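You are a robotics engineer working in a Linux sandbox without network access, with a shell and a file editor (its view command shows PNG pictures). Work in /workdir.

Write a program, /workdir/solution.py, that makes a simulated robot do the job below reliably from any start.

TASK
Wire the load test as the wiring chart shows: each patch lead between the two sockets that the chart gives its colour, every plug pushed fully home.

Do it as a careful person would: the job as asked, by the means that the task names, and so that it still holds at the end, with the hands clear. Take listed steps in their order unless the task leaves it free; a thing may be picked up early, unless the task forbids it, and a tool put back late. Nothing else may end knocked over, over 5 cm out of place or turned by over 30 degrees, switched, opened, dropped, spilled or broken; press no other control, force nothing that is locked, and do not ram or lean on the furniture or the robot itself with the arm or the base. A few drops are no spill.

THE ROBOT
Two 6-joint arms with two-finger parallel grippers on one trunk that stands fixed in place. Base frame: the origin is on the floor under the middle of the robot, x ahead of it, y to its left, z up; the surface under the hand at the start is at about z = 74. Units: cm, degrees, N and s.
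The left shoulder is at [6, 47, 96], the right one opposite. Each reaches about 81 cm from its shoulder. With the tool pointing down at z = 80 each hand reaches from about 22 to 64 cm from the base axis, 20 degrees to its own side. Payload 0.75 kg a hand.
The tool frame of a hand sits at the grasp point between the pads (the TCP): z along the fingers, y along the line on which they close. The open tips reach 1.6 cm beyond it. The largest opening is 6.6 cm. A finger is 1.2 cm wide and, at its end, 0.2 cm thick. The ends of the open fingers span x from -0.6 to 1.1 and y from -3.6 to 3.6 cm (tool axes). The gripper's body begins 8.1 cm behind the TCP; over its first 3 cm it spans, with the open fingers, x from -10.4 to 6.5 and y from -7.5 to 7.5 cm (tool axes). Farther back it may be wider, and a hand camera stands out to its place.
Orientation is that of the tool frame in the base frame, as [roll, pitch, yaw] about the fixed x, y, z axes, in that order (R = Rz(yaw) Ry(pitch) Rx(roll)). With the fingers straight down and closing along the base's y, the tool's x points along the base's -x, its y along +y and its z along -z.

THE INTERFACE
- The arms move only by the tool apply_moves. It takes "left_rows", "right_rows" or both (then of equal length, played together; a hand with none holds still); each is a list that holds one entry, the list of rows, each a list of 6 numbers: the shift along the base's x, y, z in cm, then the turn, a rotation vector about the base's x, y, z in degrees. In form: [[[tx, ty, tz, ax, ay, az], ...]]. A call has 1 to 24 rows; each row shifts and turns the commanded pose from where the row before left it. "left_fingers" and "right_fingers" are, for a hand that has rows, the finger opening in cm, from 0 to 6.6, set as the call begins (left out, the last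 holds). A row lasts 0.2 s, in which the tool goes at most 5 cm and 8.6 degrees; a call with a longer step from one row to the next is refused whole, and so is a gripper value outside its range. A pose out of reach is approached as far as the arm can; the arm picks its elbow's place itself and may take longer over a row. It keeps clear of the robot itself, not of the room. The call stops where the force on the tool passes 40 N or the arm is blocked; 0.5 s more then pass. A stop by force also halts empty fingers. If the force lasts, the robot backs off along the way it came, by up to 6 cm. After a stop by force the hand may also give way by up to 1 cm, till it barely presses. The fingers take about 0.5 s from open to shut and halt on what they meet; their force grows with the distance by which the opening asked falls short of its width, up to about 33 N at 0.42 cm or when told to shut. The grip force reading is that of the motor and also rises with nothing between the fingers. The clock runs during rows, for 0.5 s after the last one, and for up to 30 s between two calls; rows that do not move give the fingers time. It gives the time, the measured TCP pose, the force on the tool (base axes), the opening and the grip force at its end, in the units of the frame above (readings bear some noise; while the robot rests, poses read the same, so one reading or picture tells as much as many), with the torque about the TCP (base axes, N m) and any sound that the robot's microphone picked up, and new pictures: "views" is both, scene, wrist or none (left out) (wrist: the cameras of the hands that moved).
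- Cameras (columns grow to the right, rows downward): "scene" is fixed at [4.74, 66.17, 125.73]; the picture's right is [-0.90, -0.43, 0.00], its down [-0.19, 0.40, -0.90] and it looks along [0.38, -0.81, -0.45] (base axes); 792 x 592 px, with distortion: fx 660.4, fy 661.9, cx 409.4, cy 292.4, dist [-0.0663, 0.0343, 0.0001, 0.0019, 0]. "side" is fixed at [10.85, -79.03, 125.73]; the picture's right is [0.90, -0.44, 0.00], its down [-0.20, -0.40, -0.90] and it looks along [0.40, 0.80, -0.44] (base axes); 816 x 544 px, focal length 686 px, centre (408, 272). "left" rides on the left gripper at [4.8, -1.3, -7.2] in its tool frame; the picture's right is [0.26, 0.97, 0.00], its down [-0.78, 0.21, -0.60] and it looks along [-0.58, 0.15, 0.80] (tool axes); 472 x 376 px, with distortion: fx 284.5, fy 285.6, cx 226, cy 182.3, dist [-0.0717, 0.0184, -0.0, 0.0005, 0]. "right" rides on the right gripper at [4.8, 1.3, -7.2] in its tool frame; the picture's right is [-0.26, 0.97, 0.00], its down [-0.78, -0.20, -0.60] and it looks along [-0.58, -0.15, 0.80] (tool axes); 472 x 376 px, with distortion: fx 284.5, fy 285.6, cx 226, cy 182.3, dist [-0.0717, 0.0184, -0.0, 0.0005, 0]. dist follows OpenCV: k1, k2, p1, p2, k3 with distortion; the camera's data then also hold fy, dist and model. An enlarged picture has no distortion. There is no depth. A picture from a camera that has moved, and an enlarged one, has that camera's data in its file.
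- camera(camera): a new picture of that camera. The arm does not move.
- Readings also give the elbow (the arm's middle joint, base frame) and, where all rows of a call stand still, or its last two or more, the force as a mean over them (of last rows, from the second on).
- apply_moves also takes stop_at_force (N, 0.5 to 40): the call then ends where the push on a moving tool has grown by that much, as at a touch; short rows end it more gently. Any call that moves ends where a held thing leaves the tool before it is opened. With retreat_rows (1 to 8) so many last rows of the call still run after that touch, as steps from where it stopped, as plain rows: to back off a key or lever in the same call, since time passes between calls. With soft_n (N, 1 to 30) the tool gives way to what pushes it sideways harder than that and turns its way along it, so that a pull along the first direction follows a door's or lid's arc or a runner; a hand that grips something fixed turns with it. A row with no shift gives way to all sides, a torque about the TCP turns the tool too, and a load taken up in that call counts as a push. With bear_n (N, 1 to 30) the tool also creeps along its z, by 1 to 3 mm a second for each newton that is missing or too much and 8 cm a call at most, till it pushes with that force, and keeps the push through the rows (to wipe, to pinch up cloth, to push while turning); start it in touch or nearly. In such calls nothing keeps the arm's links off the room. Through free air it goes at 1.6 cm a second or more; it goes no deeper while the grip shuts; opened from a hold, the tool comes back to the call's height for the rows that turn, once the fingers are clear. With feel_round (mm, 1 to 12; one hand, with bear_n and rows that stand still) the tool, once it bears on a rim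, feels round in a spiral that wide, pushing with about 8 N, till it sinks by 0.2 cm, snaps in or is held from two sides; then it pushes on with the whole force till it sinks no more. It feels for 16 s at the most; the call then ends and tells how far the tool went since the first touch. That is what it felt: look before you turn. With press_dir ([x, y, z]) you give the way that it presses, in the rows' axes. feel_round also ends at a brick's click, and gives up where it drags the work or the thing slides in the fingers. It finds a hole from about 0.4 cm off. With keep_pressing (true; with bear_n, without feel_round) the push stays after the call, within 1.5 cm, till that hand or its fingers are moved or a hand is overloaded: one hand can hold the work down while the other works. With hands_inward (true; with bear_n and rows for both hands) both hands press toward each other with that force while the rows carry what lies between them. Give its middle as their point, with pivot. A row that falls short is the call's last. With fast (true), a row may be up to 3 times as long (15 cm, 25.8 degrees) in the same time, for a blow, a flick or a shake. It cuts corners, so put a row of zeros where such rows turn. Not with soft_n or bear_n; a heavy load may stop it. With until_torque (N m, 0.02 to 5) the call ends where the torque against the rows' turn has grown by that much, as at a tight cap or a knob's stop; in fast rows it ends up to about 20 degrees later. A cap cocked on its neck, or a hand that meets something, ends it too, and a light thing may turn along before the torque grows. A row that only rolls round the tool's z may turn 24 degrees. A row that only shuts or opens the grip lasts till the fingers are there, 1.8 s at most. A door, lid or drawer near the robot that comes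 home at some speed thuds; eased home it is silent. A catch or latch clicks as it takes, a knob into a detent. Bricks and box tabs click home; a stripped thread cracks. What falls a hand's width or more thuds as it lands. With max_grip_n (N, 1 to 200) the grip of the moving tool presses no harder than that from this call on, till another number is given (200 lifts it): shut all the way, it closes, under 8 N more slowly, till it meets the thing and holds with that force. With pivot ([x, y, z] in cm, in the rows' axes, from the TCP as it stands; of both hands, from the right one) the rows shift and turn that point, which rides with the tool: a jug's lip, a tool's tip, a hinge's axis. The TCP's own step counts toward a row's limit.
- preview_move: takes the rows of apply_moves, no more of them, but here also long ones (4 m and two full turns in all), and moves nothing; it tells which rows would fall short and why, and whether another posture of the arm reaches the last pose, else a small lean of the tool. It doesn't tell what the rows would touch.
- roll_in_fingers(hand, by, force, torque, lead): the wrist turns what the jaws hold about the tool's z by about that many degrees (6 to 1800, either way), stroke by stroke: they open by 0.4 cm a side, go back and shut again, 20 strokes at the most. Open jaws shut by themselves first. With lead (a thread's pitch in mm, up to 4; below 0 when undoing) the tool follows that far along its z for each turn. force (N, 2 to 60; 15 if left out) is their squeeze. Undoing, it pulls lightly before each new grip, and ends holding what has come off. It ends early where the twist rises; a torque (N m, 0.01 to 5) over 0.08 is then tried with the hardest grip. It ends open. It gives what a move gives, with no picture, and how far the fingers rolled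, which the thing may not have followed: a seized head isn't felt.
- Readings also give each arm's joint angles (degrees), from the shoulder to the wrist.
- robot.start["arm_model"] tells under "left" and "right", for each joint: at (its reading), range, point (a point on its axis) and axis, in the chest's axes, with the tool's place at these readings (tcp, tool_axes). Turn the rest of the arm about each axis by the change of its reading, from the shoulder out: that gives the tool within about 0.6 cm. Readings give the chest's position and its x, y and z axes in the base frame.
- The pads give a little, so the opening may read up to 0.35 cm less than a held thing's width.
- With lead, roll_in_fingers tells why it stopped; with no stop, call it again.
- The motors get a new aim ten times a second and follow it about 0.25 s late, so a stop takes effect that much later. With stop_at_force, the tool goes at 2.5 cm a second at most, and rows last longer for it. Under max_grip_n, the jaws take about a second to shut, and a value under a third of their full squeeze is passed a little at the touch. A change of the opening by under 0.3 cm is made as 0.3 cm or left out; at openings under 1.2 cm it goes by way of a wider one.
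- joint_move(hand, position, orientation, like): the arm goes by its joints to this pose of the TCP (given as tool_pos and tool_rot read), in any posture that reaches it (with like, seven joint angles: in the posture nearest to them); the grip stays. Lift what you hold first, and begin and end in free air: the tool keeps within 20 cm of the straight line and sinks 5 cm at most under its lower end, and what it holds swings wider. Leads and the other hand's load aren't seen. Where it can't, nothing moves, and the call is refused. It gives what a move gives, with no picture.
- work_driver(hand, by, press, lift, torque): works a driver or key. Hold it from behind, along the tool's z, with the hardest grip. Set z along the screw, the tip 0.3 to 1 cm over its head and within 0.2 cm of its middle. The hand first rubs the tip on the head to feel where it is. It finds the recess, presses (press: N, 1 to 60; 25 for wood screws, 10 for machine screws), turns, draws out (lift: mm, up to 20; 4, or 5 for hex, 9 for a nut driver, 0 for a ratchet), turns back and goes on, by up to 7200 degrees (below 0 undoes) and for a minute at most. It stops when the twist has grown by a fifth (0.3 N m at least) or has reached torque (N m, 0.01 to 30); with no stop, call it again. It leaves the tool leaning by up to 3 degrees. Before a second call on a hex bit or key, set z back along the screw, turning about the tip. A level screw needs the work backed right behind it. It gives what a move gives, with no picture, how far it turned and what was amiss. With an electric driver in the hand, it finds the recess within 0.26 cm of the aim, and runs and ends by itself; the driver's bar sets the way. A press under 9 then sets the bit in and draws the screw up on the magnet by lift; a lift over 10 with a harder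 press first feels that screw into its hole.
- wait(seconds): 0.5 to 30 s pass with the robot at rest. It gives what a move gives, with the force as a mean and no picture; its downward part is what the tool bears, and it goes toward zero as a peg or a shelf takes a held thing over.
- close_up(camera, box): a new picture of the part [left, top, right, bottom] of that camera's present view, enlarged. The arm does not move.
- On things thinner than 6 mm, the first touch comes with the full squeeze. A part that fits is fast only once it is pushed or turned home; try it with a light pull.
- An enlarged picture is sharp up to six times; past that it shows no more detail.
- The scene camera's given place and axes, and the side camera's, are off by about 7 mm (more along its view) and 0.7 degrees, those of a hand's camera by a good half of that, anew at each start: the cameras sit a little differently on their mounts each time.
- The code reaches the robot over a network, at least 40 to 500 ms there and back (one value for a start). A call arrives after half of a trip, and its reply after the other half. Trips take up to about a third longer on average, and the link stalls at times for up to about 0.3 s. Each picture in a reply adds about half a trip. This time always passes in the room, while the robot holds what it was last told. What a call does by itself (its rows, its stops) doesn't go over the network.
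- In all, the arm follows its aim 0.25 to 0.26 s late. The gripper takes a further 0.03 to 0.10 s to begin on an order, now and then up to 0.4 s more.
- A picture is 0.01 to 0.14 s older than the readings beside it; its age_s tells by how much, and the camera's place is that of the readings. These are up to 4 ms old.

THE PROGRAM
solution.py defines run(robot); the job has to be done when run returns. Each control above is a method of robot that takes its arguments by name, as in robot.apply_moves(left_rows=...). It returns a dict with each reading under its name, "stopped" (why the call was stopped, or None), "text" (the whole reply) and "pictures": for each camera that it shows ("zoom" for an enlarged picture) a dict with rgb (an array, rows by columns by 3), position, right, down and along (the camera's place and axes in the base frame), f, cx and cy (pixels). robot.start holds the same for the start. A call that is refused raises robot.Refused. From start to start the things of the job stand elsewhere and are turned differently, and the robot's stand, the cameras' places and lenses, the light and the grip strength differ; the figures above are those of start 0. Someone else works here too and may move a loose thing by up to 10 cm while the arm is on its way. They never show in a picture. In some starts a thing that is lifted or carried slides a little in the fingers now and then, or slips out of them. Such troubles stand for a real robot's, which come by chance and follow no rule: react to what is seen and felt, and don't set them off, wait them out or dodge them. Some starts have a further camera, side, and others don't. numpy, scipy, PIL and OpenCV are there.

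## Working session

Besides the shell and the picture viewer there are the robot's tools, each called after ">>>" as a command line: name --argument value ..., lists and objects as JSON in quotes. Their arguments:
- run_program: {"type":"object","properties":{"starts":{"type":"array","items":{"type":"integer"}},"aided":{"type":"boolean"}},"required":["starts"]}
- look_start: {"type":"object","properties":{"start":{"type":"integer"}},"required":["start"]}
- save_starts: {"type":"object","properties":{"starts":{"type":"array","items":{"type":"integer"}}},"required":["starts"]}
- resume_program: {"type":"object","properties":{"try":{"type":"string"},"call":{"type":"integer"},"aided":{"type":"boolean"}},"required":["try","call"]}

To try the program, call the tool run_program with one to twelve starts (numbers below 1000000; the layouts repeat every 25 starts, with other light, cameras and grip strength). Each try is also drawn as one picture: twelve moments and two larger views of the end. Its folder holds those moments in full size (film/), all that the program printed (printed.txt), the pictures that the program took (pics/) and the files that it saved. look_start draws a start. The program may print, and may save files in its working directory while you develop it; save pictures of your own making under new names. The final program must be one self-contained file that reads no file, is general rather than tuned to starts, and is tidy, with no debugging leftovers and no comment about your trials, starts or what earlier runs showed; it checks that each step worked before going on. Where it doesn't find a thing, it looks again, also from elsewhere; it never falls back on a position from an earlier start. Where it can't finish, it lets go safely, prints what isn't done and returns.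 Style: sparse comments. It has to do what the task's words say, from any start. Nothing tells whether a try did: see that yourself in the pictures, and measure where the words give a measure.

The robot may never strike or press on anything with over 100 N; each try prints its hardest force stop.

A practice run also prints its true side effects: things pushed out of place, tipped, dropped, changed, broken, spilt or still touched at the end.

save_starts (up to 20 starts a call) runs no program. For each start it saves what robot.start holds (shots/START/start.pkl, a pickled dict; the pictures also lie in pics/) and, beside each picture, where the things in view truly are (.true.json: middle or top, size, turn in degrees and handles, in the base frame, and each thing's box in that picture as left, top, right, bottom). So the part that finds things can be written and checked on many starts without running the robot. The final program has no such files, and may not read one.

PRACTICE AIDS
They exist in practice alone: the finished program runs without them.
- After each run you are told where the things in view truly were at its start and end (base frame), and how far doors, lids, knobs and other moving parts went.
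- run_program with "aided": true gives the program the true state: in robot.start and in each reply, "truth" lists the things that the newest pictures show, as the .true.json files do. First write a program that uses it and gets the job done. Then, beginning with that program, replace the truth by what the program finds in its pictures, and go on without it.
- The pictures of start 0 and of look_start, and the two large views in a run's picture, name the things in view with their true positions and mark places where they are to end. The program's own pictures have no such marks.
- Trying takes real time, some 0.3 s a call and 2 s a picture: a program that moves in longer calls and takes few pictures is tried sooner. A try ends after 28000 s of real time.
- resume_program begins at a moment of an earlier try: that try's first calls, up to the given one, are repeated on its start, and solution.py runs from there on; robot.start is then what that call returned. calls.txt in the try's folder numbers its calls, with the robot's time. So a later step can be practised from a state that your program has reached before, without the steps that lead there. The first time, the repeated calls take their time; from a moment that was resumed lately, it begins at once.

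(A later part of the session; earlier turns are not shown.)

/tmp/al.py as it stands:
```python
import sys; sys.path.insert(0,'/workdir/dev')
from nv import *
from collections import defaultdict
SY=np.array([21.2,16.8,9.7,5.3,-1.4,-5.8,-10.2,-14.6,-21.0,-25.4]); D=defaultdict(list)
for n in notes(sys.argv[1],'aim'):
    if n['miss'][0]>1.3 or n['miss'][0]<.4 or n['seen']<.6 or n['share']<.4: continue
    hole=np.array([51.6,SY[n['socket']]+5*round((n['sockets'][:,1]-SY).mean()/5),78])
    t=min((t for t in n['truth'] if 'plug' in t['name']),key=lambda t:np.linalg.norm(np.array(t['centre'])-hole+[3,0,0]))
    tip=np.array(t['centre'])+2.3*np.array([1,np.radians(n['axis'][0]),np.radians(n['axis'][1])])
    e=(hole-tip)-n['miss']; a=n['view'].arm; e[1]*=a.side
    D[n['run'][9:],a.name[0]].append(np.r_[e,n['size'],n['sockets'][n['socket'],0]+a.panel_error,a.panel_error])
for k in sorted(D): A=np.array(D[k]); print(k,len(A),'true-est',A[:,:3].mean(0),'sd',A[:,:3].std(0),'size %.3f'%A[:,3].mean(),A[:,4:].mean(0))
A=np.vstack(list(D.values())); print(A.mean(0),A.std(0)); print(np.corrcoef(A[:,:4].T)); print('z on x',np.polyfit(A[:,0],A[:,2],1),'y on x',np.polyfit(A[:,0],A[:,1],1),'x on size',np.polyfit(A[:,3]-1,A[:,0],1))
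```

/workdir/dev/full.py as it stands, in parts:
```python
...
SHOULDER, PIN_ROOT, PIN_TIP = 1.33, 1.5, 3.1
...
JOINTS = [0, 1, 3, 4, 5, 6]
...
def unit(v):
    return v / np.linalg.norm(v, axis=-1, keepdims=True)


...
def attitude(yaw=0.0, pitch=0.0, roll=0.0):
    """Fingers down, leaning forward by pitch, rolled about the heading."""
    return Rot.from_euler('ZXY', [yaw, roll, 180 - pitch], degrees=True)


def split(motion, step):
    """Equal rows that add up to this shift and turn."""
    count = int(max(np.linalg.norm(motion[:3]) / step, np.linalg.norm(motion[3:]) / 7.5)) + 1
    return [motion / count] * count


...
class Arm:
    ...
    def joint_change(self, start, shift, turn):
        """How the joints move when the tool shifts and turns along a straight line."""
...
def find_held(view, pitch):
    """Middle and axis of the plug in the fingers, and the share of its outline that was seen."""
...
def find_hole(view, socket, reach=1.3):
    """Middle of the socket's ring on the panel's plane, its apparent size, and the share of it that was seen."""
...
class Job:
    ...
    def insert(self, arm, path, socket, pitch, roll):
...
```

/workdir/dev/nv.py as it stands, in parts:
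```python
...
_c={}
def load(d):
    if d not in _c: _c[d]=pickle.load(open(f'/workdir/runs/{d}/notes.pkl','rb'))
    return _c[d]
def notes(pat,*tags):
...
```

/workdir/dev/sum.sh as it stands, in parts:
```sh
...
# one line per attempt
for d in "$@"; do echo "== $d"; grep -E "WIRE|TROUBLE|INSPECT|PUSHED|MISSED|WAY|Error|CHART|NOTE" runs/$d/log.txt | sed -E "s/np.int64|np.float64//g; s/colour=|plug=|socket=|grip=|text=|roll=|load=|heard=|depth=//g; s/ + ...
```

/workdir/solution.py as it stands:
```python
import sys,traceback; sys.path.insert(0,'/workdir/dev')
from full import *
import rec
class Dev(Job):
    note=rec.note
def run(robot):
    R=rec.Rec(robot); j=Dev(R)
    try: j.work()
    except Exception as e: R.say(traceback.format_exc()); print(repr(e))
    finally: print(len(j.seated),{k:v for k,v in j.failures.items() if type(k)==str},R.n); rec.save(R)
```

```bash
cd /workdir; python3 /tmp/al.py '017*'; python3 /tmp/push3.py '017*' 18 | cut -c1-220 | head -50
```

```text
('1', 'l') 11 true-est [-0.12  0.    0.09] sd [0.11 0.04 0.05] size 1.017 [52.29  0.1 ]
('1', 'r') 19 true-est [-0.26 -0.06  0.19] sd [0.21 0.04 0.12] size 1.057 [52.43  0.51]
('2', 'l') 5 true-est [-0.05 -0.01  0.09] sd [0.08 0.02 0.05] size 1.023 [52.51  0.24]
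('2', 'r') 7 true-est [-0.21 -0.02  0.15] sd [0.21 0.05 0.12] size 1.058 [52.63  0.35]
('3', 'l') 8 true-est [-0.12  0.04  0.09] sd [0.04 0.02 0.05] size 1.025 [52.27  0.19]
('3', 'r') 18 true-est [-0.27 -0.07  0.21] sd [0.17 0.04 0.14] size 1.062 [52.12  0.41]
('4', 'l') 8 true-est [-0.15  0.03  0.13] sd [0.07 0.02 0.04] size 1.036 [52.19  0.2 ]
('4', 'r') 10 true-est [-0.19 -0.05  0.1 ] sd [0.17 0.03 0.07] size 1.040 [52.24  0.36]
('5', 'l') 12 true-est [-0.07  0.03  0.06] sd [0.06 0.03 0.06] size 1.036 [52.59  0.32]
('5', 'r') 14 true-est [-0.16 -0.06  0.14] sd [0.21 0.04 0.12] size 1.049 [52.56  0.59]
('7', 'l') 13 true-est [-0.16 -0.04  0.14] sd [0.14 0.05 0.06] size 1.035 [52.04  0.32]
('7', 'r') 9 true-est [-0.18  0.02  0.13] sd [0.14 0.03 0.09] size 1.048 [52.37  0.34]
[-0.18 -0.03  0.14  1.04 52.34  0.36] [0.17 0.05 0.11 0.02 0.25 0.19]
[[ 1.    0.63 -0.87 -0.68]
 [ 0.63  1.   -0.61 -0.51]
 [-0.87 -0.61  1.    0.68]
 [-0.68 -0.51  0.68  1.  ]]
z on x [-0.53  0.04] y on x [0.2  0.01] x on size [-5.88  0.08]
1 39 r s8 pe 0.20 xe 0.16 est [0.05 0.04] true [0. 0.] 1 90 d1 [-0.07 -0.04] OK  0.41/8 0.52/8 0.81/8 1.07/12 1.17/18 1.44/17 1.66/19
1 63 r s7 pe 0.43 xe -0.12 est [-0.  0.] true [ 0.  -0.1] 1 90 d1 [ 0.03 -0.08] OK  0.50/10 0.92/7 1.02/17 1.07/19 1.24/20 1.79/21
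1 101 l s1 pe 0.24 xe -0.29 est [ 0.04 -0.05] true [ 0.1 -0.2] -1 91 d1 [-0.25 -0.27] miss  0.03/18 0.04/22
1 112 l s1 pe 0.10 xe -0.06 est [0.01 0.18] true [0. 0.] -1 91 d1 [-0.01 -0.06] OK  0.49/6 0.65/8 0.89/9 1.02/11 1.09/17 1.58/16
1 153 l s2 pe 0.08 xe -0.08 est [-0.11 -0.08] true [-0.1 -0.2] 0 92 d1 [-0.29 -0.21] miss  -0.04/13 -0.03/18
1 168 l s2 pe -0.01 xe 0.07 est [-0.09  0.08] true [-0.1  0. ] -1 91 d1 [ 0.07 -0.04] OK  0.49/7 0.75/7 1.03/13 1.17/16 1.44/15 1.64/20
1 281 r s6 pe 0.61 xe -0.49 est [0.13 0.21] true [-0.  -0.1] 2 92 d1 [-0.03 -0.26] miss  0.48/13 0.54/15
1 291 r s6 pe 0.82 xe -0.63 est [0.09 0.27] true [-0.  -0.2] 0 91 d1 [ 0.41 -0.31] miss  0.01/17 0.04/20
1 305 r s6 pe 0.61 xe -0.39 est [0.06 0.16] true [-0.  -0.2] 0 91 d1 [ 0.08 -0.03] NO  0.10/15 0.82/11 0.85/18 0.91/20 0.96/26 0.98/28 0.95/2!
1 345 r s9 pe 0.61 xe -0.37 est [0.18 0.1 ] true [ 0.1 -0.2] 1 91 d1 [-0.06 -0.02] NO  0.50/13 0.85/6 0.94/13 0.96/16 0.99/20 1.05/22 1.10/22 1.15/24 1.24/24
2 108 l s0 pe 0.31 xe -0.14 est [-0.1  0. ] true [-0.1 -0.2] -1 92 d1 [-0.02 -0.07] OK  0.43/10 0.53/11 0.92/10 0.92/15 0.92/18 0.96/23 1.63/18
2 147 r s3 pe 0.37 xe 0.07 est [-0.05  0.2 ] true [0.  0.2] 0 89 d1 [ 0.05 -0.1 ] NO  0.33/10 0.77/11 0.94/23 0.98/22 1.13/2!
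3 34 l s0 pe 0.20 xe -0.14 est [ 0.04 -0.05] true [ 0.  -0.2] 1 90 d1 [-0.08 -0.24] OK  0.11/17 0.52/12 0.87/7 0.96/15 1.01/18 1.03/25 1.18/20 1.25/24 1.73/26
3 57 l s2 pe 0.20 xe -0.14 est [-0.08  0.1 ] true [-0.1  0. ] 0 89 d1 [ 0.03 -0.03] OK  0.59/9 0.92/9 1.05/13 1.10/17 1.18/18 1.25/22 1.31/23 1.74/20
3 117 r s7 pe 0.34 xe -0.19 est [0.08 0.02] true [ 0.  -0.1] 1 89 d1 [ 0.1  -0.24] miss  0.03/19 0.04/21
3 126 r s7 pe 0.31 xe -0.07 est [0.04 0.19] true [0.  0.1] 0 97 d1 [ 0.28 -0.1 ] miss  0.05/17 0.05/19
3 135 r s7 pe 0.37 xe -0.05 est [0.08 0.1 ] true [0.  0.1] -1 104 d1 [ 0.24 -0.14] miss  0.13/16 0.14/19
3 147 r s7 pe 0.57 xe -0.02 est [-0.03  0.17] true [0.  0.2] -2 114 d1 [ 0.09 -0.01] miss  0.16/15 0.20/16
3 166 r s7 pe 0.78 xe -0.63 est [0.1  0.36] true [ 0.  -0.1] -1 88 d1 [ 0.41 -0.18] miss  0.04/13 0.05/20
3 175 r s7 pe 0.59 xe -0.40 est [-0.01  0.4 ] true [-0.1  0. ] -3 88 d1 [ 0.25 -0.14] miss  0.12/12 0.52/20
3 188 r s7 pe 0.80 xe -0.07 est [0.11 0.15] true [-0.1  0.1] 33 129 d1 [-0.15 -0.08] NO  0.46/12 0.59/13 1.04/14 1.90/22 1.86/2!
3 247 l s1 pe 0.20 xe -0.13 est [0.04 0.14] true [0. 0.] 1 90 d1 [-0.05 -0.06] OK  0.71/9 0.95/9 1.07/14 1.21/20 1.64/18
3 321 r s9 pe 0.80 xe -0.67 est [0.2  0.22] true [-0.  -0.2] 1 89 d1 [ 0.27 -0.38] miss  0.04/19 0.06/20
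3 330 r s9 pe 0.58 xe -0.52 est [0.11 0.2 ] true [-0.  -0.1] 0 89 d1 [ 0.14 -0.21] miss  0.05/16 0.07/18
3 341 r s9 pe 0.41 xe -0.26 est [0.05 0.06] true [-0.  -0.2] 1 90 d1 [ 0.29 -0.21] miss  -0.01/15 0.00/20
3 354 r s9 pe 0.32 xe -0.25 est [0.04 0.22] true [-0.   0.1] 0 89 d1 [-0.04 -0.01] OK  0.58/11 0.97/10 1.14/14 1.29/19 1.37/22 1.77/20
3 406 r s7 pe 0.22 xe -0.10 est [0.07 0.1 ] true [0. 0.] 1 90 d1 [ 0.13 -0.08] miss  0.01/15 0.03/18
4 31 l s4 pe 0.20 xe -0.17 est [-0.13  0.06] true [-0.2 -0.1] 1 91 d1 [-0.4  -0.14] miss  -0.04/11 -0.02/21
4 44 l s4 pe 0.14 xe -0.02 est [0.07 0.15] true [0.  0.1] 1 90 d1 [-0.11 -0.07] OK  0.51/12 0.91/8 1.03/18 1.12/17 1.21/24 1.61/23
4 81 l s0 pe 0.23 xe -0.22 est [-0.01 -0.06] true [ 0.  -0.2] 0 90 d1 [-0.08 -0.2 ] OK  0.03/18 0.60/13 0.83/13 0.85/16 0.89/19 0.92/22 1.33/19 1.75/20
4 159 r s8 pe 0.42 xe -0.23 est [0.01 0.  ] true [ 0.  -0.2] 1 92 d1 [ 0.13 -0.1 ] OK  0.06/16 0.60/13 0.97/9 0.98/15 1.06/20 1.13/21 1.68/17
4 181 r s7 pe 0.35 xe -0.08 est [-0.01  0.19] true [-0.1  0.1] 1 91 d1 [-0.01 -0.11] OK  0.47/9 0.84/6 1.04/11 1.21/13 1.29/21 1.72/19
4 200 r s9 pe 0.46 xe -0.29 est [0.06 0.04] true [ 0.  -0.1] 0 90 d1 [-0.03 -0.12] OK  0.58/14 0.64/12 1.06/8 1.15/13 1.24/17 1.33/21 1.75/18
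4 247 r s6 pe 0.42 xe -0.14 est [0.12 0.09] true [ 0.1 -0.1] 0 91 d1 [-0.13  0.  ] NO  0.47/12 0.78/9 0.96/14 1.10/17 1.21/22 1.43/24 1.47/26 1.55/33
5 35 r s9 pe 0.20 xe 0.19 est [0.07 0.05] true [0.1 0.1] 0 91 d1 [-0.08 -0.08] OK  0.29/7 0.46/7 0.54/11 0.93/9 1.18/15 1.41/17 1.69/21
5 71 r s8 pe 0.54 xe -0.19 est [ 0.08 -0.  ] true [ 0.  -0.1] 1 91 d1 [ 0.01 -0.34] miss  0.12/14 0.48/16
5 81 r s8 pe 0.75 xe -0.33 est [-0.04  0.22] true [-0.1  0. ] 0 90 d1 [ 0.11 -0.09] miss  0.14/17 0.15/23
5 137 l s4 pe 0.20 xe -0.18 est [-0.05  0.03] true [-0.1 -0.1] 0 91 d1 [-0.24 -0.23] OK  0.08/16 0.55/15 0.58/18 1.10/18 1.27/26 1.69/27
5 176 l s0 pe 0.18 xe -0.08 est [-0.07 -0.01] true [-0.1 -0.1] 1 90 d1 [-0.16 -0.37] OK  -0.05/15 0.47/15 0.89/8 0.92/15 1.00/19 1.05/23 1.12/27 1.16/26 1.62/24
5 192 l s2 pe 0.18 xe -0.01 est [ 0.1 -0. ] true [ 0.1 -0.1] 0 90 d1 [-0.27 -0.14] miss  0.04/15 0.06/19
5 205 l s2 pe 0.25 xe -0.04 est [-0.01  0.14] true [-0.1  0. ] 1 90 d1 [-0.01 -0.07] OK  0.35/5 0.40/9 0.94/7 1.04/16 1.07/17 1.13/15 1.44/19 1.63/19
5 230 r s5 pe 0.76 xe -0.31 est [0.   0.22] true [-0.1  0. ] 1 90 d1 [ 0.   -0.02] OK  0.51/6 0.90/2 1.02/11 1.12/15 1.21/19 1.66/23
5 268 l s3 pe 0.34 xe 0.06 est [-0.11  0.18] true [-0.2  0.2] 2 89 d1 [-0.35 -0.1 ] miss  -0.11/15 -0.11/16
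5 279 l s3 pe 0.39 xe -0.05 est [-0.06  0.2 ] true [-0.1  0.2] 2 88 d1 [-0.4  -0.14] miss  -0.06/14 -0.03/14
5 294 l s3 pe 0.43 xe -0.13 est [-0.04  0.24] true [-0.1  0.2] 1 88 d1 [-0.02 -0.1 ] OK  0.48/8 0.56/11 0.84/14 0.96/20 0.97/21 1.06/20 1.11/21 1.63/17!
7 31 l s0 pe 0.20 xe -0.07 est [-0.05  0.12] true [0. 0.] -1 91 d1 [ 0.09 -0.04] OK  0.67/8 0.82/8 1.05/11 1.19/16 1.28/19 1.73/17
7 109 r s9 pe 0.40 xe -0.35 est [-0.03  0.19] true [ 0.  -0.1] 0 91 d1 [0.07 0.01] OK  0.66/8 0.73/7 0.92/8 1.07/13 1.19/15 1.63/17
7 154 r s8 pe 0.36 xe -0.19 est [-0.09  0.2 ] true [-0.1  0.1] 0 90 d1 [ 0.11 -0.08] OK  0.49/9 0.81/7 1.02/10 1.16/14 1.23/21 1.66/14
7 199 l s4 pe 0.42 xe -0.18 est [0.13 0.02] true [ 0.1 -0.1] 0 90 d1 [-0.2  -0.07] NO  0.08/19 0.62/12 1.01/12 1.10/17 1.20/21 1.23/-3!
7 238 l s1 pe 0.42 xe -0.40 est [ 0.12 -0.01] true [ 0.2 -0.1] -2 91 d1 [-0.16 -0.28] miss  0.63/19 0.67/22
```

```bash
cd /workdir; cat > /tmp/al2.py <<'E'
import sys; sys.path.insert(0,'/workdir/dev')
from nv import *
from collections import defaultdict
SY=np.array([21.2,16.8,9.7,5.3,-1.4,-5.8,-10.2,-14.6,-21.0,-25.4]); D=defaultdict(list)
for n in notes('017*','aim')+notes('016*','aim'):
    if n['miss'][0]>1.5 or n['miss'][0]<.3 or n['seen']<.65 or n['share']<.4: continue
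    v=n['view']; a=v.arm
    hole=np.array([51.6,SY[n['socket']]+5*round((n['sockets'][:,1]-SY).mean()/5),78])
    t=min((t for t in n['truth'] if 'plug' in t['name']),key=lambda t:np.linalg.norm(np.array(t['centre'])-hole+[3,0,0]))
    c,ax,seen=find_held(v,n['pitch'])
    h,size,share=find_hole(v,n['sockets'][n['socket']],0.9)
    tip=np.array(t['centre'])+2.3*ax
    e=(hole-tip)-(h-c-PIN_TIP*ax); e[1]*=a.side
    d=(h-v.pos)[0]
    frame = v.rot * attitude(0, n['pitch']).inv(); loc=frame.inv().apply(c-v.tcp)
    D[n['run'],a.name[0]].append(np.r_[e,d*(1/size-1),loc,share,n['pitch'],n['socket']])
pickle.dump(dict(D),open('/tmp/al2.pkl','wb'))
for k in sorted(D): A=np.array(D[k]); print(k,len(A),'true-est',A[:,:3].mean(0),'sd',A[:,:3].std(0),'size dx %.2f sd %.2f'%(A[:,3].mean(),A[:,3].std()),A[:,4:7].mean(0))
A=np.vstack(list(D.values())); print(A.mean(0),A.std(0)); print(np.corrcoef(A[:,:8].T)[:3])
for cols in([3],[3,6],[3,4,6],[3,4,6,7]):
  for j in (0,2):
    M=np.c_[A[:,cols],np.ones(len(A))]; p=np.linalg.lstsq(M,A[:,j],rcond=None)[0]; print(cols,j,p,(A[:,j]-M@p).std())
E
OMP_NUM_THREADS=1 python3 /tmp/al2.py
```

```text
Still running in the background as job /tmp/bash_jobs.1000/e3a3a86c0088 (pid 4424).
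```

```bash
cat /tmp/bash_jobs.1000/e3a3a86c0088/stdout; free -m; ps aux --sort=-%cpu | head -5; ls -la /workdir/runs/017_start1/notes.pkl
```

```text
               total        used        free      shared  buff/cache   available
Mem:            3984        2103        1887          13         220        1881
Swap:              0           0           0
USER       PID %CPU %MEM    VSZ   RSS TTY      STAT START   TIME COMMAND
root      2790  0.9  0.0      0     0 ?        I    08:22   1:12 [kdamond.0]
root         1  0.3  0.2  62688 11792 ?        S<Ll 06:55   0:43 /process_api --firecracker-init --addr 0.0.0.0:2024 --max-ws-buffer-size 32768 --block-local-connections --log-vsock-port 5002 --control-vsock-port 5001 --listen-vsock-port 2024 --tcp-readiness-only --auth-required
-rw-r--r-- 1 agent agent 105313632 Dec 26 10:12 /workdir/runs/017_start1/notes.pkl
```

```bash
cd /workdir; grep -c feel_round runs/*/calls.txt | grep -v ':0'; grep -c bear_n runs/*/calls.txt | grep -v ':0'; head -c 600 runs/017_start1/calls.txt; ls runs/010_start0
```

```text
1 2.3 s apply_moves
2 4.3 s apply_moves
3 6.7 s apply_moves
4 9.0 s apply_moves
5 11.2 s apply_moves
6 13.4 s apply_moves
7 15.5 s apply_moves
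8 17.8 s apply_moves
9 20.3 s apply_moves
10 22.6 s apply_moves
11 24.6 s apply_moves
12 26.9 s apply_moves
13 36.9 s apply_moves
14 37.2 s close_up
15 43.2 s apply_moves
16 46.5 s apply_moves
17 49.0 s apply_moves
18 51.3 s apply_moves
19 54.8 s apply_moves
20 56.7 s apply_moves
21 57.8 s apply_moves
22 59.5 s apply_moves
23 64.3 s apply_moves
24 64.5 s close_up
25 69.1 s apply_moves
26 69.3 s close_up
27 74.2 s apply_moves
28 74.4 s close_up
29 78.9 scalls.txt
film
film.png
log.pkl
pics
printed.txt
solution.py
```

```bash
cd /workdir; cat /tmp/bash_jobs.1000/e3a3a86c0088/stdout; grep -l -E "feel_round|bear_n" runs/*/solution.py; ps aux --sort=-%cpu | head -3
```

```text
runs/010_start0/solution.py
runs/011_start0/solution.py
USER       PID %CPU %MEM    VSZ   RSS TTY      STAT START   TIME COMMAND
agent     4556  100  0.1   7112  4204 ?        R    10:34   0:00 ps aux --sort=-%cpu
```

```bash
cd /workdir; kill -- -$(cat /tmp/bash_jobs.1000/e3a3a86c0088/pid); grep -n -E "feel_round|bear_n" runs/01[01]_start0/solution.py | cut -c1-200; cat > /tmp/t1.py <<'E'
import sys,time; sys.path.insert(0,'/workdir/dev')
from nv import *
t=time.time(); N=notes('017_start2','aim'); print(len(N),time.time()-t)
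for n in N[:3]:
    t=time.time(); find_held(n['view'],n['pitch']); t1=time.time(); find_hole(n['view'],n['sockets'][n['socket']],0.9); print(t1-t,time.time()-t1,n['view'].rgb.shape)
E
OMP_NUM_THREADS=1 timeout 300 python3 /tmp/t1.py; grep -v '^  ' runs/011_start0/printed.txt | head -30 | cut -c1-200
```

```text
runs/010_start0/solution.py:9:        r=b.rows(h,[[0]*6]*6,bear_n=26,press_dir=[1,0,0],feel_round=5,views='wrist'); tr(); print(r['text'])
runs/010_start0/solution.py:11:        r=b.rows(h,[[0]*6]*15,bear_n=28,press_dir=[1,0,0],soft_n=3,views='wrist'); tr(); print(r['text'])
runs/011_start0/solution.py:9:        r=b.rows(h,[[0]*6]*6,bear_n=26,press_dir=[1,0,0],feel_round=5,views='wrist'); tr(); print(r['text'])
runs/011_start0/solution.py:11:        r=b.rows(h,[[0]*6]*15,bear_n=28,press_dir=[1,0,0],soft_n=3,views='wrist'); tr(); print(r['text'])
21 0.9490389823913574
3.0715224742889404 0.13047456741333008 (376, 472, 3)
2.7928459644317627 0.13566303253173828 (376, 472, 3)
2.8552134037017822 0.09965157508850098 (376, 472, 3)
1  left [49.3  16.78 79.05] [178.1, 22.1, -177.8] F [-14.97, 7.89, 6.15] w 1.06 33.4 stopped in row 6 (left hand): it sank and bears again, or is held from two sides; the commanded pose is now the mea
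time: 32.5
left_tool_pos: [49.3, 16.78, 79.05]
left_tool_rot: [178.1, 22.1, -177.8]
left_ft_force: [-2.6, 0.7, 4.6]
left_mean force: [-14.97, 7.89, 6.15]
left_wrist_torque: [-0.03, 0.01, 0.0]
left_width: 1.06
left_grasp_force: 33.4
left_joint angles: [41.0, 39.0, 0.0, 88.0, -25.5, 40.7, 61.2]
left_elbow: [23.7, 31.58, 115.59]
right_tool_pos: [25.01, -54.97, 110.27]
right_tool_rot: [179.7, -0.8, -179.9]
right_ft_force: [-0.4, 0.2, 0.2]
right_mean force: [-0.4, 0.27, -0.06]
right_wrist_torque: [-0.01, 0.03, 0.02]
right_width: 6.6
right_grasp_force: 0.0
right_joint angles: [-22.7, -27.7, 0.0, 108.3, 0.0, 100.3, -22.9]
right_elbow: [-2.02, -43.69, 125.3]
left joints allow a turn about the tool's z of: [230.0, -110.0]
the left tool went since the first touch: [0.74, -0.03, -0.14]
chest position: [0.0, 0.01, 96.0]
chest axes: [[1.0, 0.0, 0.0002], [0.0, 1.0, 0.0], [-0.0002, 0.0, 1.0]]
stopped in row 6 (left hand): it sank and bears again, or is held from two sides; the commanded pose is now the measured one
2 zoom close_up real 1.4
3  left [49.72 16.81 78.98] [176.1, 17.9, 179.9] F [-27.27, 12.36, 7.67] w 1.06 33.2 None t 36.3 real 5.9 
time: 36.3
left_tool_pos: [49.72, 16.81, 78.98]
left_tool_rot: [176.1, 17.9, 179.9]
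```

```bash
cd /workdir; cat > /tmp/al2.py <<'E'
import sys; sys.path.insert(0,'/workdir/dev')
import nv
from nv import *
from collections import defaultdict
SY=np.array([21.2,16.8,9.7,5.3,-1.4,-5.8,-10.2,-14.6,-21.0,-25.4]); D=defaultdict(list)
for run in sorted(glob.glob('/workdir/runs/'+sys.argv[1])):
  for n in notes(run.split('/')[-1],'aim'):
    if n['miss'][0]>1.6 or n['miss'][0]<.3 or n['seen']<.65 or n['share']<.4: continue
    v=n['view']; a=v.arm; pe=getattr(a,'panel_error',0)
    hole=np.array([51.6,SY[n['socket']]+5*round((n['sockets'][:,1]-SY).mean()/5),78])
    t=min((t for t in n['truth'] if 'plug' in t['name']),key=lambda t:np.linalg.norm(np.array(t['centre'])-hole+[3,0,0]))
    h,size,share=find_hole(v,n['sockets'][n['socket']]+pe*X,0.9)
    ax=unit(np.r_[1,np.radians(n['axis'])]); est_tip=h-n['miss']
    tip=np.array(t['centre'])+2.3*ax
    h0=v.pos+(h-v.pos)*(1-pe/(h-v.pos)[0]); hs=v.pos+(h-v.pos)/size; hc=v.pos+(h-v.pos)/size**.4
    e=(hole-tip)-(h0-est_tip); e[1]*=a.side
    ec=(hole-tip)-(hc-est_tip); ec[1]*=a.side
    frame = v.rot * attitude(0, n['pitch']).inv(); loc=frame.inv().apply(est_tip-PIN_TIP*ax-v.tcp)
    D[n['run'],a.name[0]].append(np.r_[e,(hs-h0)[0],loc,share,n['pitch'],n['socket'],ec,pe])
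  nv._c.clear()
pickle.dump(dict(D),open('/tmp/al2.pkl','wb'))
for k in sorted(D): A=np.array(D[k]); print(k,len(A),'true-raw',A[:,:3].mean(0),'sd',A[:,:3].std(0),'size dx %.2f sd %.2f'%(A[:,3].mean(),A[:,3].std()),A[:,4:7].mean(0),'used',A[:,10:].mean(0))
A=np.vstack(list(D.values())); print(A.mean(0),A.std(0),sep='\n'); print(np.corrcoef(A[:,:8].T)[:3])
for cols in([],[3],[3,6],[3,4,6],[3,4,6,7]):
  for j in (0,1,2):
    M=np.c_[A[:,cols],np.ones(len(A))]; p=np.linalg.lstsq(M,A[:,j],rcond=None)[0]; print(cols,j,p,'%.3f'%(A[:,j]-M@p).std())
E
OMP_NUM_THREADS=1 timeout 500 python3 /tmp/al2.py '017*'
```

```text
('017_start1', 'l') 11 true-raw [-0.02  0.01  0.05] sd [0.08 0.03 0.04] size dx -0.09 sd 0.08 [ 0.6  -0.   -1.14] used [-0.05  0.01  0.07  0.11]
('017_start1', 'r') 19 true-raw [ 0.25 -0.01 -0.07] sd [0.05 0.03 0.05] size dx -0.13 sd 0.03 [ 0.78 -0.04 -1.26] used [ 0.   -0.03  0.06  0.52]
('017_start2', 'l') 5 true-raw [ 0.2   0.01 -0.03] sd [0.06 0.02 0.04] size dx -0.03 sd 0.08 [ 0.59  0.01 -1.18] used [ 0.06 -0.    0.04  0.24]
('017_start2', 'r') 7 true-raw [ 0.15  0.01 -0.01] sd [0.15 0.04 0.11] size dx -0.35 sd 0.06 [ 0.87  0.   -1.29] used [0.08 0.   0.02 0.35]
('017_start3', 'l') 8 true-raw [ 0.08  0.06 -0.01] sd [0.04 0.02 0.05] size dx -0.09 sd 0.04 [ 0.44  0.03 -1.28] used [-0.    0.05  0.03  0.19]
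('017_start3', 'r') 19 true-raw [ 0.12 -0.01 -0.05] sd [0.06 0.03 0.06] size dx -0.21 sd 0.03 [ 0.32 -0.02 -1.15] used [-0.04 -0.03  0.06  0.41]
('017_start4', 'l') 9 true-raw [0.04 0.03 0.03] sd [0.04 0.02 0.04] size dx -0.21 sd 0.05 [ 0.74  0.03 -1.21] used [0.02 0.02 0.05 0.19]
('017_start4', 'r') 9 true-raw [ 0.19 -0.02 -0.04] sd [0.1  0.03 0.06] size dx -0.09 sd 0.05 [ 0.69 -0.03 -1.15] used [ 0.01 -0.04  0.03  0.35]
('017_start5', 'l') 12 true-raw [ 0.25  0.06 -0.12] sd [0.11 0.03 0.11] size dx -0.12 sd 0.06 [ 0.99  0.05 -1.32] used [ 0.11  0.05 -0.04  0.32]
('017_start5', 'r') 16 true-raw [ 0.44 -0.01 -0.16] sd [0.04 0.03 0.03] size dx 0.04 sd 0.04 [ 0.75 -0.01 -1.13] used [ 0.06 -0.04  0.03  0.61]
('017_start7', 'l') 13 true-raw [ 0.16 -0.03 -0.03] sd [0.12 0.04 0.07] size dx -0.05 sd 0.14 [ 0.33  0.01 -1.13] used [-0.01 -0.04  0.06  0.32]
('017_start7', 'r') 9 true-raw [ 0.15  0.05 -0.04] sd [0.08 0.03 0.07] size dx -0.24 sd 0.03 [ 0.72 -0.02 -1.25] used [0.05 0.04 0.01 0.34]
[ 0.18  0.01 -0.05 -0.13  0.64 -0.   -1.2   0.77 24.64  5.12  0.02 -0.01  0.04  0.36]
[0.15 0.04 0.09 0.12 0.36 0.03 0.16 0.12 1.56 2.84 0.13 0.05 0.08 0.2 ]
[[ 1.   -0.01 -0.85  0.3   0.31 -0.11 -0.18  0.25]
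 [-0.01  1.   -0.08 -0.27  0.25  0.38 -0.35  0.22]
 [-0.85 -0.08  1.   -0.22 -0.19  0.03  0.26 -0.15]]
[] 0 [0.18] 0.145
[] 1 [0.01] 0.041
[] 2 [-0.05] 0.087
[3] 0 [0.38 0.23] 0.139
[3] 1 [-0.09 -0.  ] 0.039
[3] 2 [-0.16 -0.07] 0.085
[3, 6] 0 [ 0.41 -0.2  -0.  ] 0.135
[3, 6] 1 [-0.08 -0.08 -0.1 ] 0.037
[3, 6] 2 [-0.19  0.16  0.12] 0.081
[3, 4, 6] 0 [ 0.43  0.12 -0.13  0.  ] 0.128
[3, 4, 6] 1 [-0.08  0.02 -0.07 -0.1 ] 0.037
[3, 4, 6] 2 [-0.2  -0.03  0.14  0.12] 0.080
[3, 4, 6, 7] 0 [ 0.45  0.12 -0.13  0.32 -0.24] 0.123
[3, 4, 6, 7] 1 [-0.07  0.02 -0.07  0.07 -0.15] 0.036
[3, 4, 6, 7] 2 [-0.21 -0.03  0.14 -0.11  0.2 ] 0.079
```

```bash
cd /workdir; awk '$1>=112 && $1<=137' runs/017_start3/log.txt | cut -c1-200 | sed 's/socket=7 pitch=25//'
```

```text
   112 r [44.83, -3.8, 79.79] [178.9, 25.0, 178.6] F [-5.32, -6.53, 1.47] w 1.05 q4,5 -26 49  t 289.6 
113 AIM   miss=[ 3.89 -0.49 -0.37] axis=[-0.52  1.71] seen=0.90 size=1.05 share=0.84 ahead=-0.05
   114 r [47.75, -4.23, 79.52] [179.0, 23.5, 179.4] F [-6.35, -7.43, 1.35] w 1.05 q4,5 -22 51  t 295.4 
115 AIM   miss=[ 1.09 -0.08 -0.02] axis=[ 0.2  -0.57] seen=0.94 size=1.05 share=0.78 ahead=-0.07
   116 r [48.68, -4.13, 79.28] [179.5, 22.6, 179.8] F [-19.26, -12.77, 4.14] w 1.05 q4,5 -21 54  t 302.9 
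   117 r [48.69, -4.15, 79.26] [179.5, 22.6, 179.8] F [-21.4, -10.51, 3.62] w 1.05 q4,5 -21 54  t 304.8 
117 MISSED depth=0.06
   118 r [48.56, -4.36, 78.55] [179.4, 22.9, 179.8] F [5.48, 6.74, -2.19] w 1.05 q4,5 -21 52  t 306.9 
   119 r [47.08, -4.41, 79.25] [179.3, 23.3, 179.8] F [7.3, 8.62, -3.18] w 1.05 q4,5 -23 51  t 308.6 
120 AIM   miss=[1.71 0.21 0.13] axis=[-1.17  2.49] seen=0.50 size=1.04 share=0.60 ahead=-0.04
   121 r [47.89, -4.07, 79.94] [178.6, 21.0, -179.5] F [-6.65, -7.63, 1.46] w 1.05 q4,5 -18 53  t 314.1 
122 AIM   miss=[ 0.97 -0.25 -0.5 ] axis=[0.43 1.67] seen=0.58 size=1.04 share=0.56 ahead=-0.00
   123 r [47.91, -4.24, 79.65] [178.9, 19.3, -179.9] F [-6.55, -7.82, 1.36] w 1.05 q4,5 -16 55  t 319.8 
124 AIM   miss=[ 0.97 -0.04 -0.19] axis=[0.02 1.16] seen=0.62 size=1.05 share=0.68 ahead=0.04
   125 r [48.86, -3.96, 79.55] [178.9, 18.9, -179.6] F [-17.07, -9.91, 2.81] w 1.05 q4,5 -15 57  t 327.0 
   126 r [48.86, -3.97, 79.55] [179.0, 18.8, -179.6] F [-19.43, -8.0, 2.51] w 1.05 q4,5 -15 57  t 328.9 
126 MISSED depth=0.19
   127 r [48.88, -4.42, 78.78] [179.1, 19.4, 179.9] F [5.68, 6.1, -1.56] w 1.05 q4,5 -16 56  t 330.9 
   128 r [47.17, -4.46, 79.13] [179.4, 19.2, -179.6] F [7.51, 8.41, -2.89] w 1.05 q4,5 -17 54  t 332.6 
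129 AIM   miss=[1.78 0.27 0.51] axis=[-1.47 -2.29] seen=0.48 size=1.05 share=0.62 ahead=0.03
   130 r [47.9, -4.01, 80.15] [178.7, 21.7, -178.5] F [-6.84, -7.67, 1.23] w 1.05 q4,5 -19 53  t 338.1 
131 AIM   miss=[ 0.97 -0.3  -0.78] axis=[0.63 1.81] seen=0.52 size=1.05 share=0.51 ahead=0.02
   132 r [47.82, -4.21, 79.65] [178.6, 19.8, -179.3] F [-6.57, -7.36, 1.39] w 1.05 q4,5 -17 54  t 344.0 
133 AIM   miss=[ 1.05 -0.08 -0.1 ] axis=[0.29 0.83] seen=0.60 size=1.06 share=0.66 ahead=0.10
   134 r [48.95, -3.97, 79.51] [179.0, 19.2, -178.7] F [-16.11, -8.79, 3.39] w 1.05 q4,5 -16 57  t 350.9 
   135 r [48.96, -3.98, 79.47] [179.0, 19.3, -179.1] F [-19.26, -7.94, 3.55] w 1.05 q4,5 -16 57  t 352.8 
135 MISSED depth=0.31
   136 r [49.03, -3.98, 79.22] [179.1, 19.4, -178.8] F [-15.24, -1.93, 1.44] w 1.05 q4,5 -16 56  t 356.1 
   137 r [48.92, -4.63, 78.39] [179.5, 19.1, -179.4] F [4.73, 5.85, -2.86] w 1.05 q4,5 -16 55  t 358.4 
```

```bash
cd /workdir; cat > /tmp/j1.py <<'E'
import sys; sys.path.insert(0,'/workdir/dev')
from nv import *
d=sys.argv[1]; a0,a1=int(sys.argv[2]),int(sys.argv[3])
C=pickle.load(open(f'/workdir/runs/{d}/calls.pkl','rb')); n=[n for n in load(d) if n['tag']=='aim' and n['n']<=a0][-1]; a=n['view'].arm; h=a.name
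q0=a.q.copy(); tot=np.zeros(6); print('slack',np.degrees(a.slack))
for k in range(n['n'],a1):
    name,arg,r=C[k]
    if h+'_rows' not in arg: continue
    R=np.array(arg[h+'_rows'][0]); 
    for row in R:
        tot+=row
        if '-v' in sys.argv: print('      ',np.degrees(a.joint_change(q0,tot[:3],np.radians(tot[3:]))))
    print(k+1,len(R),'cmd',tot,'qcmd',np.degrees(a.joint_change(q0,tot[:3],np.radians(tot[3:]))),'q',np.array(r[h+'_joint angles'])[JOINTS]-np.degrees(q0))
E
python3 /tmp/j1.py 017_start3 115 119 -v
```

```text
slack [-0.2   0.7  -0.5   0.15  0.2  -0.1 ]
       [-0.28  0.46 -0.92  0.2   0.32 -0.52]
       [-0.56  0.93 -1.85  0.41  0.66 -1.04]
       [-0.83  1.41 -2.81  0.62  1.   -1.56]
       [-1.11  1.9  -3.79  0.82  1.36 -2.08]
       [-1.42  1.88 -3.84  0.68  1.32 -2.09]
       [-1.74  1.86 -3.89  0.53  1.27 -2.09]
       [-2.06  1.85 -3.96  0.39  1.23 -2.1 ]
       [-2.37  1.84 -4.03  0.25  1.19 -2.11]
       [-2.69  1.83 -4.12  0.11  1.16 -2.12]
       [-3.01  1.83 -4.21 -0.02  1.13 -2.13]
       [-3.01  1.83 -4.21 -0.02  1.13 -2.13]
       [-3.01  1.83 -4.21 -0.02  1.13 -2.13]
116 12 cmd [ 3.14 -1.32  0.42  0.03 -1.03 -1.45] qcmd [-3.01  1.83 -4.21 -0.02  1.13 -2.13] q [-0.9  2.2 -4.1  1.6  2.1 -2.8]
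       [-3.34  1.78 -4.22 -0.19  1.06 -2.12]
       [-3.67  1.74 -4.23 -0.36  0.99 -2.1 ]
       [-4.    1.7  -4.26 -0.53  0.92 -2.1 ]
       [-4.33  1.67 -4.29 -0.69  0.86 -2.09]
       [-4.33  1.67 -4.29 -0.69  0.86 -2.09]
       [-4.33  1.67 -4.29 -0.69  0.86 -2.09]
117 6 cmd [ 4.32 -2.32  0.72  0.02 -1.78 -2.46] qcmd [-4.33  1.67 -4.29 -0.69  0.86 -2.09] q [-0.9  2.2 -4.1  1.6  2.1 -2.8]
       [-4.1   1.2  -3.36 -0.9   0.52 -1.61]
       [-3.87  0.74 -2.45 -1.1   0.19 -1.13]
       [-2.79  0.79 -2.22 -0.6   0.34 -1.12]
       [-1.71  0.89 -2.1  -0.08  0.52 -1.13]
       [-0.62  1.04 -2.08  0.46  0.74 -1.17]
       [-0.62  1.04 -2.08  0.46  0.74 -1.17]
       [-0.62  1.04 -2.08  0.46  0.74 -1.17]
118 7 cmd [ 0.76 -0.   -0.   -0.   -0.   -0.  ] qcmd [-0.62  1.04 -2.08  0.46  0.74 -1.17] q [-0.8  2.2 -2.5  0.8  0.5 -1.8]
       [-0.08 -0.11 -0.39  0.08  0.14 -0.35]
       [ 0.46 -1.22  1.23 -0.3  -0.42  0.47]
       [ 1.02 -2.3   2.77 -0.67 -0.93  1.29]
       [ 1.02 -2.3   2.77 -0.67 -0.93  1.29]
       [ 1.02 -2.3   2.77 -0.67 -0.93  1.29]
119 5 cmd [-1.    0.27  0.94  0.54 -0.58  0.45] qcmd [ 1.02 -2.3   2.77 -0.67 -0.93  1.29] q [ 0.4 -0.7  2.  -0.3 -0.7  0.6]
```

```bash
cd /workdir; grep -E "WIRE|SEARCH|TROUBLE" runs/017_start1/log.txt | cut -c1-330 | sed 's/np.int64//g' | head -34; python3 dev/nv.py '017_start1' search 4 400 0:16
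```

```text
14 SEARCH  red[[0.9, 41.8, 14.8, 23.4], [0.9, 43.8, 10.4, 26.2]] yel[[0.9, 38.6, 20.3, -8.6], [0.9, 39.4, 25.0, -8.6]] gre[[0.9, 38.1, 0.8, -34.4], [0.9, 41.2, 6.1, -21.6]] bla[[0.9, 46.3, -5.3, -4.0]]
14 SEARCH  red[[1.0, 41.8, 14.9, 22.4], [0.9, 43.8, 10.4, 26.2]] yel[[0.9, 38.7, 20.4, -9.2], [0.9, 39.5, 25.1, -9.0]] gre[[1.0, 38.2, 0.9, -35.0], [0.9, 41.2, 6.1, -21.6]] bla[[0.9, 46.3, -5.3, -4.0]]
14 SEARCH  red[[1.0, 41.8, 14.9, 22.4], [0.9, 43.8, 10.4, 26.2]] yel[[0.9, 38.7, 20.4, -9.2], [0.9, 39.5, 25.1, -9.0]] gre[[0.9, 38.1, 0.8, -34.4], [0.9, 41.2, 6.1, -21.6]] blu[[0.9, 41.5, -20.6, 11.0]] bla[[0.8, 45.9, -10.1, -4.0], [0.8, 46.2, -5.3, -4.0]]
14 SEARCH  red[[1.0, 41.8, 14.9, 22.4], [0.9, 43.8, 10.4, 26.2]] yel[[0.9, 38.7, 20.4, -9.2], [0.9, 39.5, 25.1, -9.0]] gre[[0.9, 38.1, 0.8, -33.8], [0.9, 41.2, 6.1, -21.6]] blu[[1.0, 41.6, -20.6, 12.0], [0.9, 42.5, -25.3, 11.4]] bla[[0.8, 45.9, -10.1, -4.0], [0.8, 46.2, -5.3, -4.0]]
14 WIRE colour=green plug=[  0.88  38.14   0.75 -33.8 ] socket=8 right grip=[25, 5, 0] roll=0
43 SEARCH  red[[1.0, 41.8, 14.9, 22.4]] yel[[0.9, 38.7, 20.4, -9.2], [0.9, 39.5, 25.1, -9.0]] gre[[0.8, 42.7, 7.3, 56.6]] blu[[0.9, 41.5, -20.6, 10.6], [0.9, 42.6, -25.2, 10.2]] bla[[0.8, 45.8, -10.0, -4.0], [0.8, 46.1, -5.3, -4.0]]
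43 WIRE colour=green plug=[ 0.84 42.73  7.29 56.6 ] socket=7 right grip=[25, 0, 0] roll=0
68 SEARCH  red[[0.8, 37.5, 4.9, 75.4]] yel[[0.9, 39.4, 25.1, -8.6], [0.9, 38.7, 20.3, -8.4]] blu[[0.9, 41.5, -20.6, 10.6], [0.9, 42.6, -25.2, 10.2]] bla[[0.8, 45.8, -10.0, -4.0], [0.8, 46.1, -5.3, -4.0]]
69 SEARCH  red[[1.0, 37.6, 4.8, 74.6], [0.9, 41.6, 3.2, 77.0]] yel[[0.9, 38.6, 20.3, -8.0], [0.9, 39.3, 25.0, -8.0]] blu[[0.9, 41.5, -20.6, 10.6], [0.9, 42.6, -25.2, 10.2]] bla[[0.9, 46.2, -5.3, -3.4], [0.8, 45.8, -10.0, -4.0]]
69 WIRE colour=yellow plug=[ 0.93 38.64 20.26 -8.  ] socket=4 left grip=[25, 0, 0] roll=-5
88 SEARCH  red[[0.9, 37.6, 4.9, 74.6], [0.9, 41.6, 3.2, 77.0]] yel[[0.9, 39.9, 23.8, 72.6]] blu[[0.9, 41.5, -20.6, 10.6], [0.9, 42.6, -25.2, 10.2]] bla[[0.9, 46.2, -5.3, -3.4], [0.8, 45.8, -10.0, -4.0]]
88 WIRE colour=yellow plug=[ 0.89 39.94 23.75 72.6 ] socket=1 left grip=[25, 0, 0] roll=0
115 WIRE colour=red plug=[ 0.87 37.61  4.88 74.6 ] socket=0 left grip=[15, -5, 0] roll=0
139 SEARCH  blu[[0.9, 41.5, -20.6, 10.6], [0.9, 42.6, -25.2, 10.2]] bla[[0.9, 46.2, -5.3, -3.4], [0.8, 45.8, -10.0, -4.0]]
140 SEARCH  red[[0.9, 41.8, -5.6, -83.4]] blu[[0.9, 41.5, -20.6, 10.6], [0.9, 42.6, -25.2, 10.2]]
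140 WIRE colour=red plug=[  0.91  41.78  -5.58 -83.4 ] socket=2 left grip=[25, 0, 0] roll=0
172 SEARCH  blu[[0.9, 41.5, -20.6, 10.6], [0.9, 42.6, -25.2, 10.2]]
174 SEARCH  blu[[1.0, 41.6, -20.6, 11.0], [0.9, 42.6, -25.2, 10.2]]
176 SEARCH  blu[[1.0, 41.6, -20.6, 11.0], [0.9, 42.6, -25.2, 10.2]]
177 SEARCH  blu[[1.0, 41.6, -20.6, 11.0], [0.9, 42.6, -25.2, 10.2]]
179 SEARCH  blu[[0.9, 41.6, -20.6, 11.4], [0.9, 42.6, -25.3, 11.0]] bla[[0.5, 45.6, -10.4, -38.2]]
181 SEARCH  blu[[0.9, 41.6, -20.6, 11.4], [0.9, 42.6, -25.3, 11.0]] bla[[0.5, 45.6, -10.4, -38.2]]
181 WIRE colour=black plug=[  0.52  45.64 -10.35 -38.2 ] socket=5 right grip=[25, 0, 0] roll=10
187 TROUBLE text=something is in the way of the black plug
190 SEARCH  blu[[0.9, 41.6, -20.6, 11.6], [0.9, 42.6, -25.3, 11.0]]
191 SEARCH  blu[[0.9, 41.5, -20.7, 11.4], [0.9, 42.6, -25.3, 11.4]]
192 SEARCH  blu[[0.9, 41.6, -20.6, 10.6], [0.9, 42.5, -25.2, 10.2]]
193 SEARCH  blu[[0.9, 42.6, -25.3, 11.0], [0.9, 41.6, -20.6, 11.4]] bla[[0.6, 45.6, -10.5, -29.6]]
194 SEARCH  blu[[1.0, 41.6, -20.6, 12.6], [0.9, 42.5, -25.3, 11.4]] bla[[0.6, 45.6, -10.5, -29.6]]
196 SEARCH  blu[[1.0, 41.6, -20.6, 12.6], [0.9, 42.5, -25.3, 11.4]] bla[[0.6, 45.6, -10.5, -29.6]]
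198 SEARCH  blu[[0.9, 41.5, -20.6, 11.4], [0.9, 42.5, -25.3, 11.4]]
199 SEARCH  blu[[0.9, 42.6, -25.3, 12.0], [0.9, 41.5, -20.7, 12.0]]
200 SEARCH  blu[[0.9, 42.6, -25.3, 11.0], [0.9, 41.5, -20.6, 11.0]]
201 SEARCH  blu[[1.0, 41.6, -20.6, 11.4], [1.0, 42.6, -25.3, 11.4]] bla[[0.6, 45.8, -10.7, -1.8]]
```

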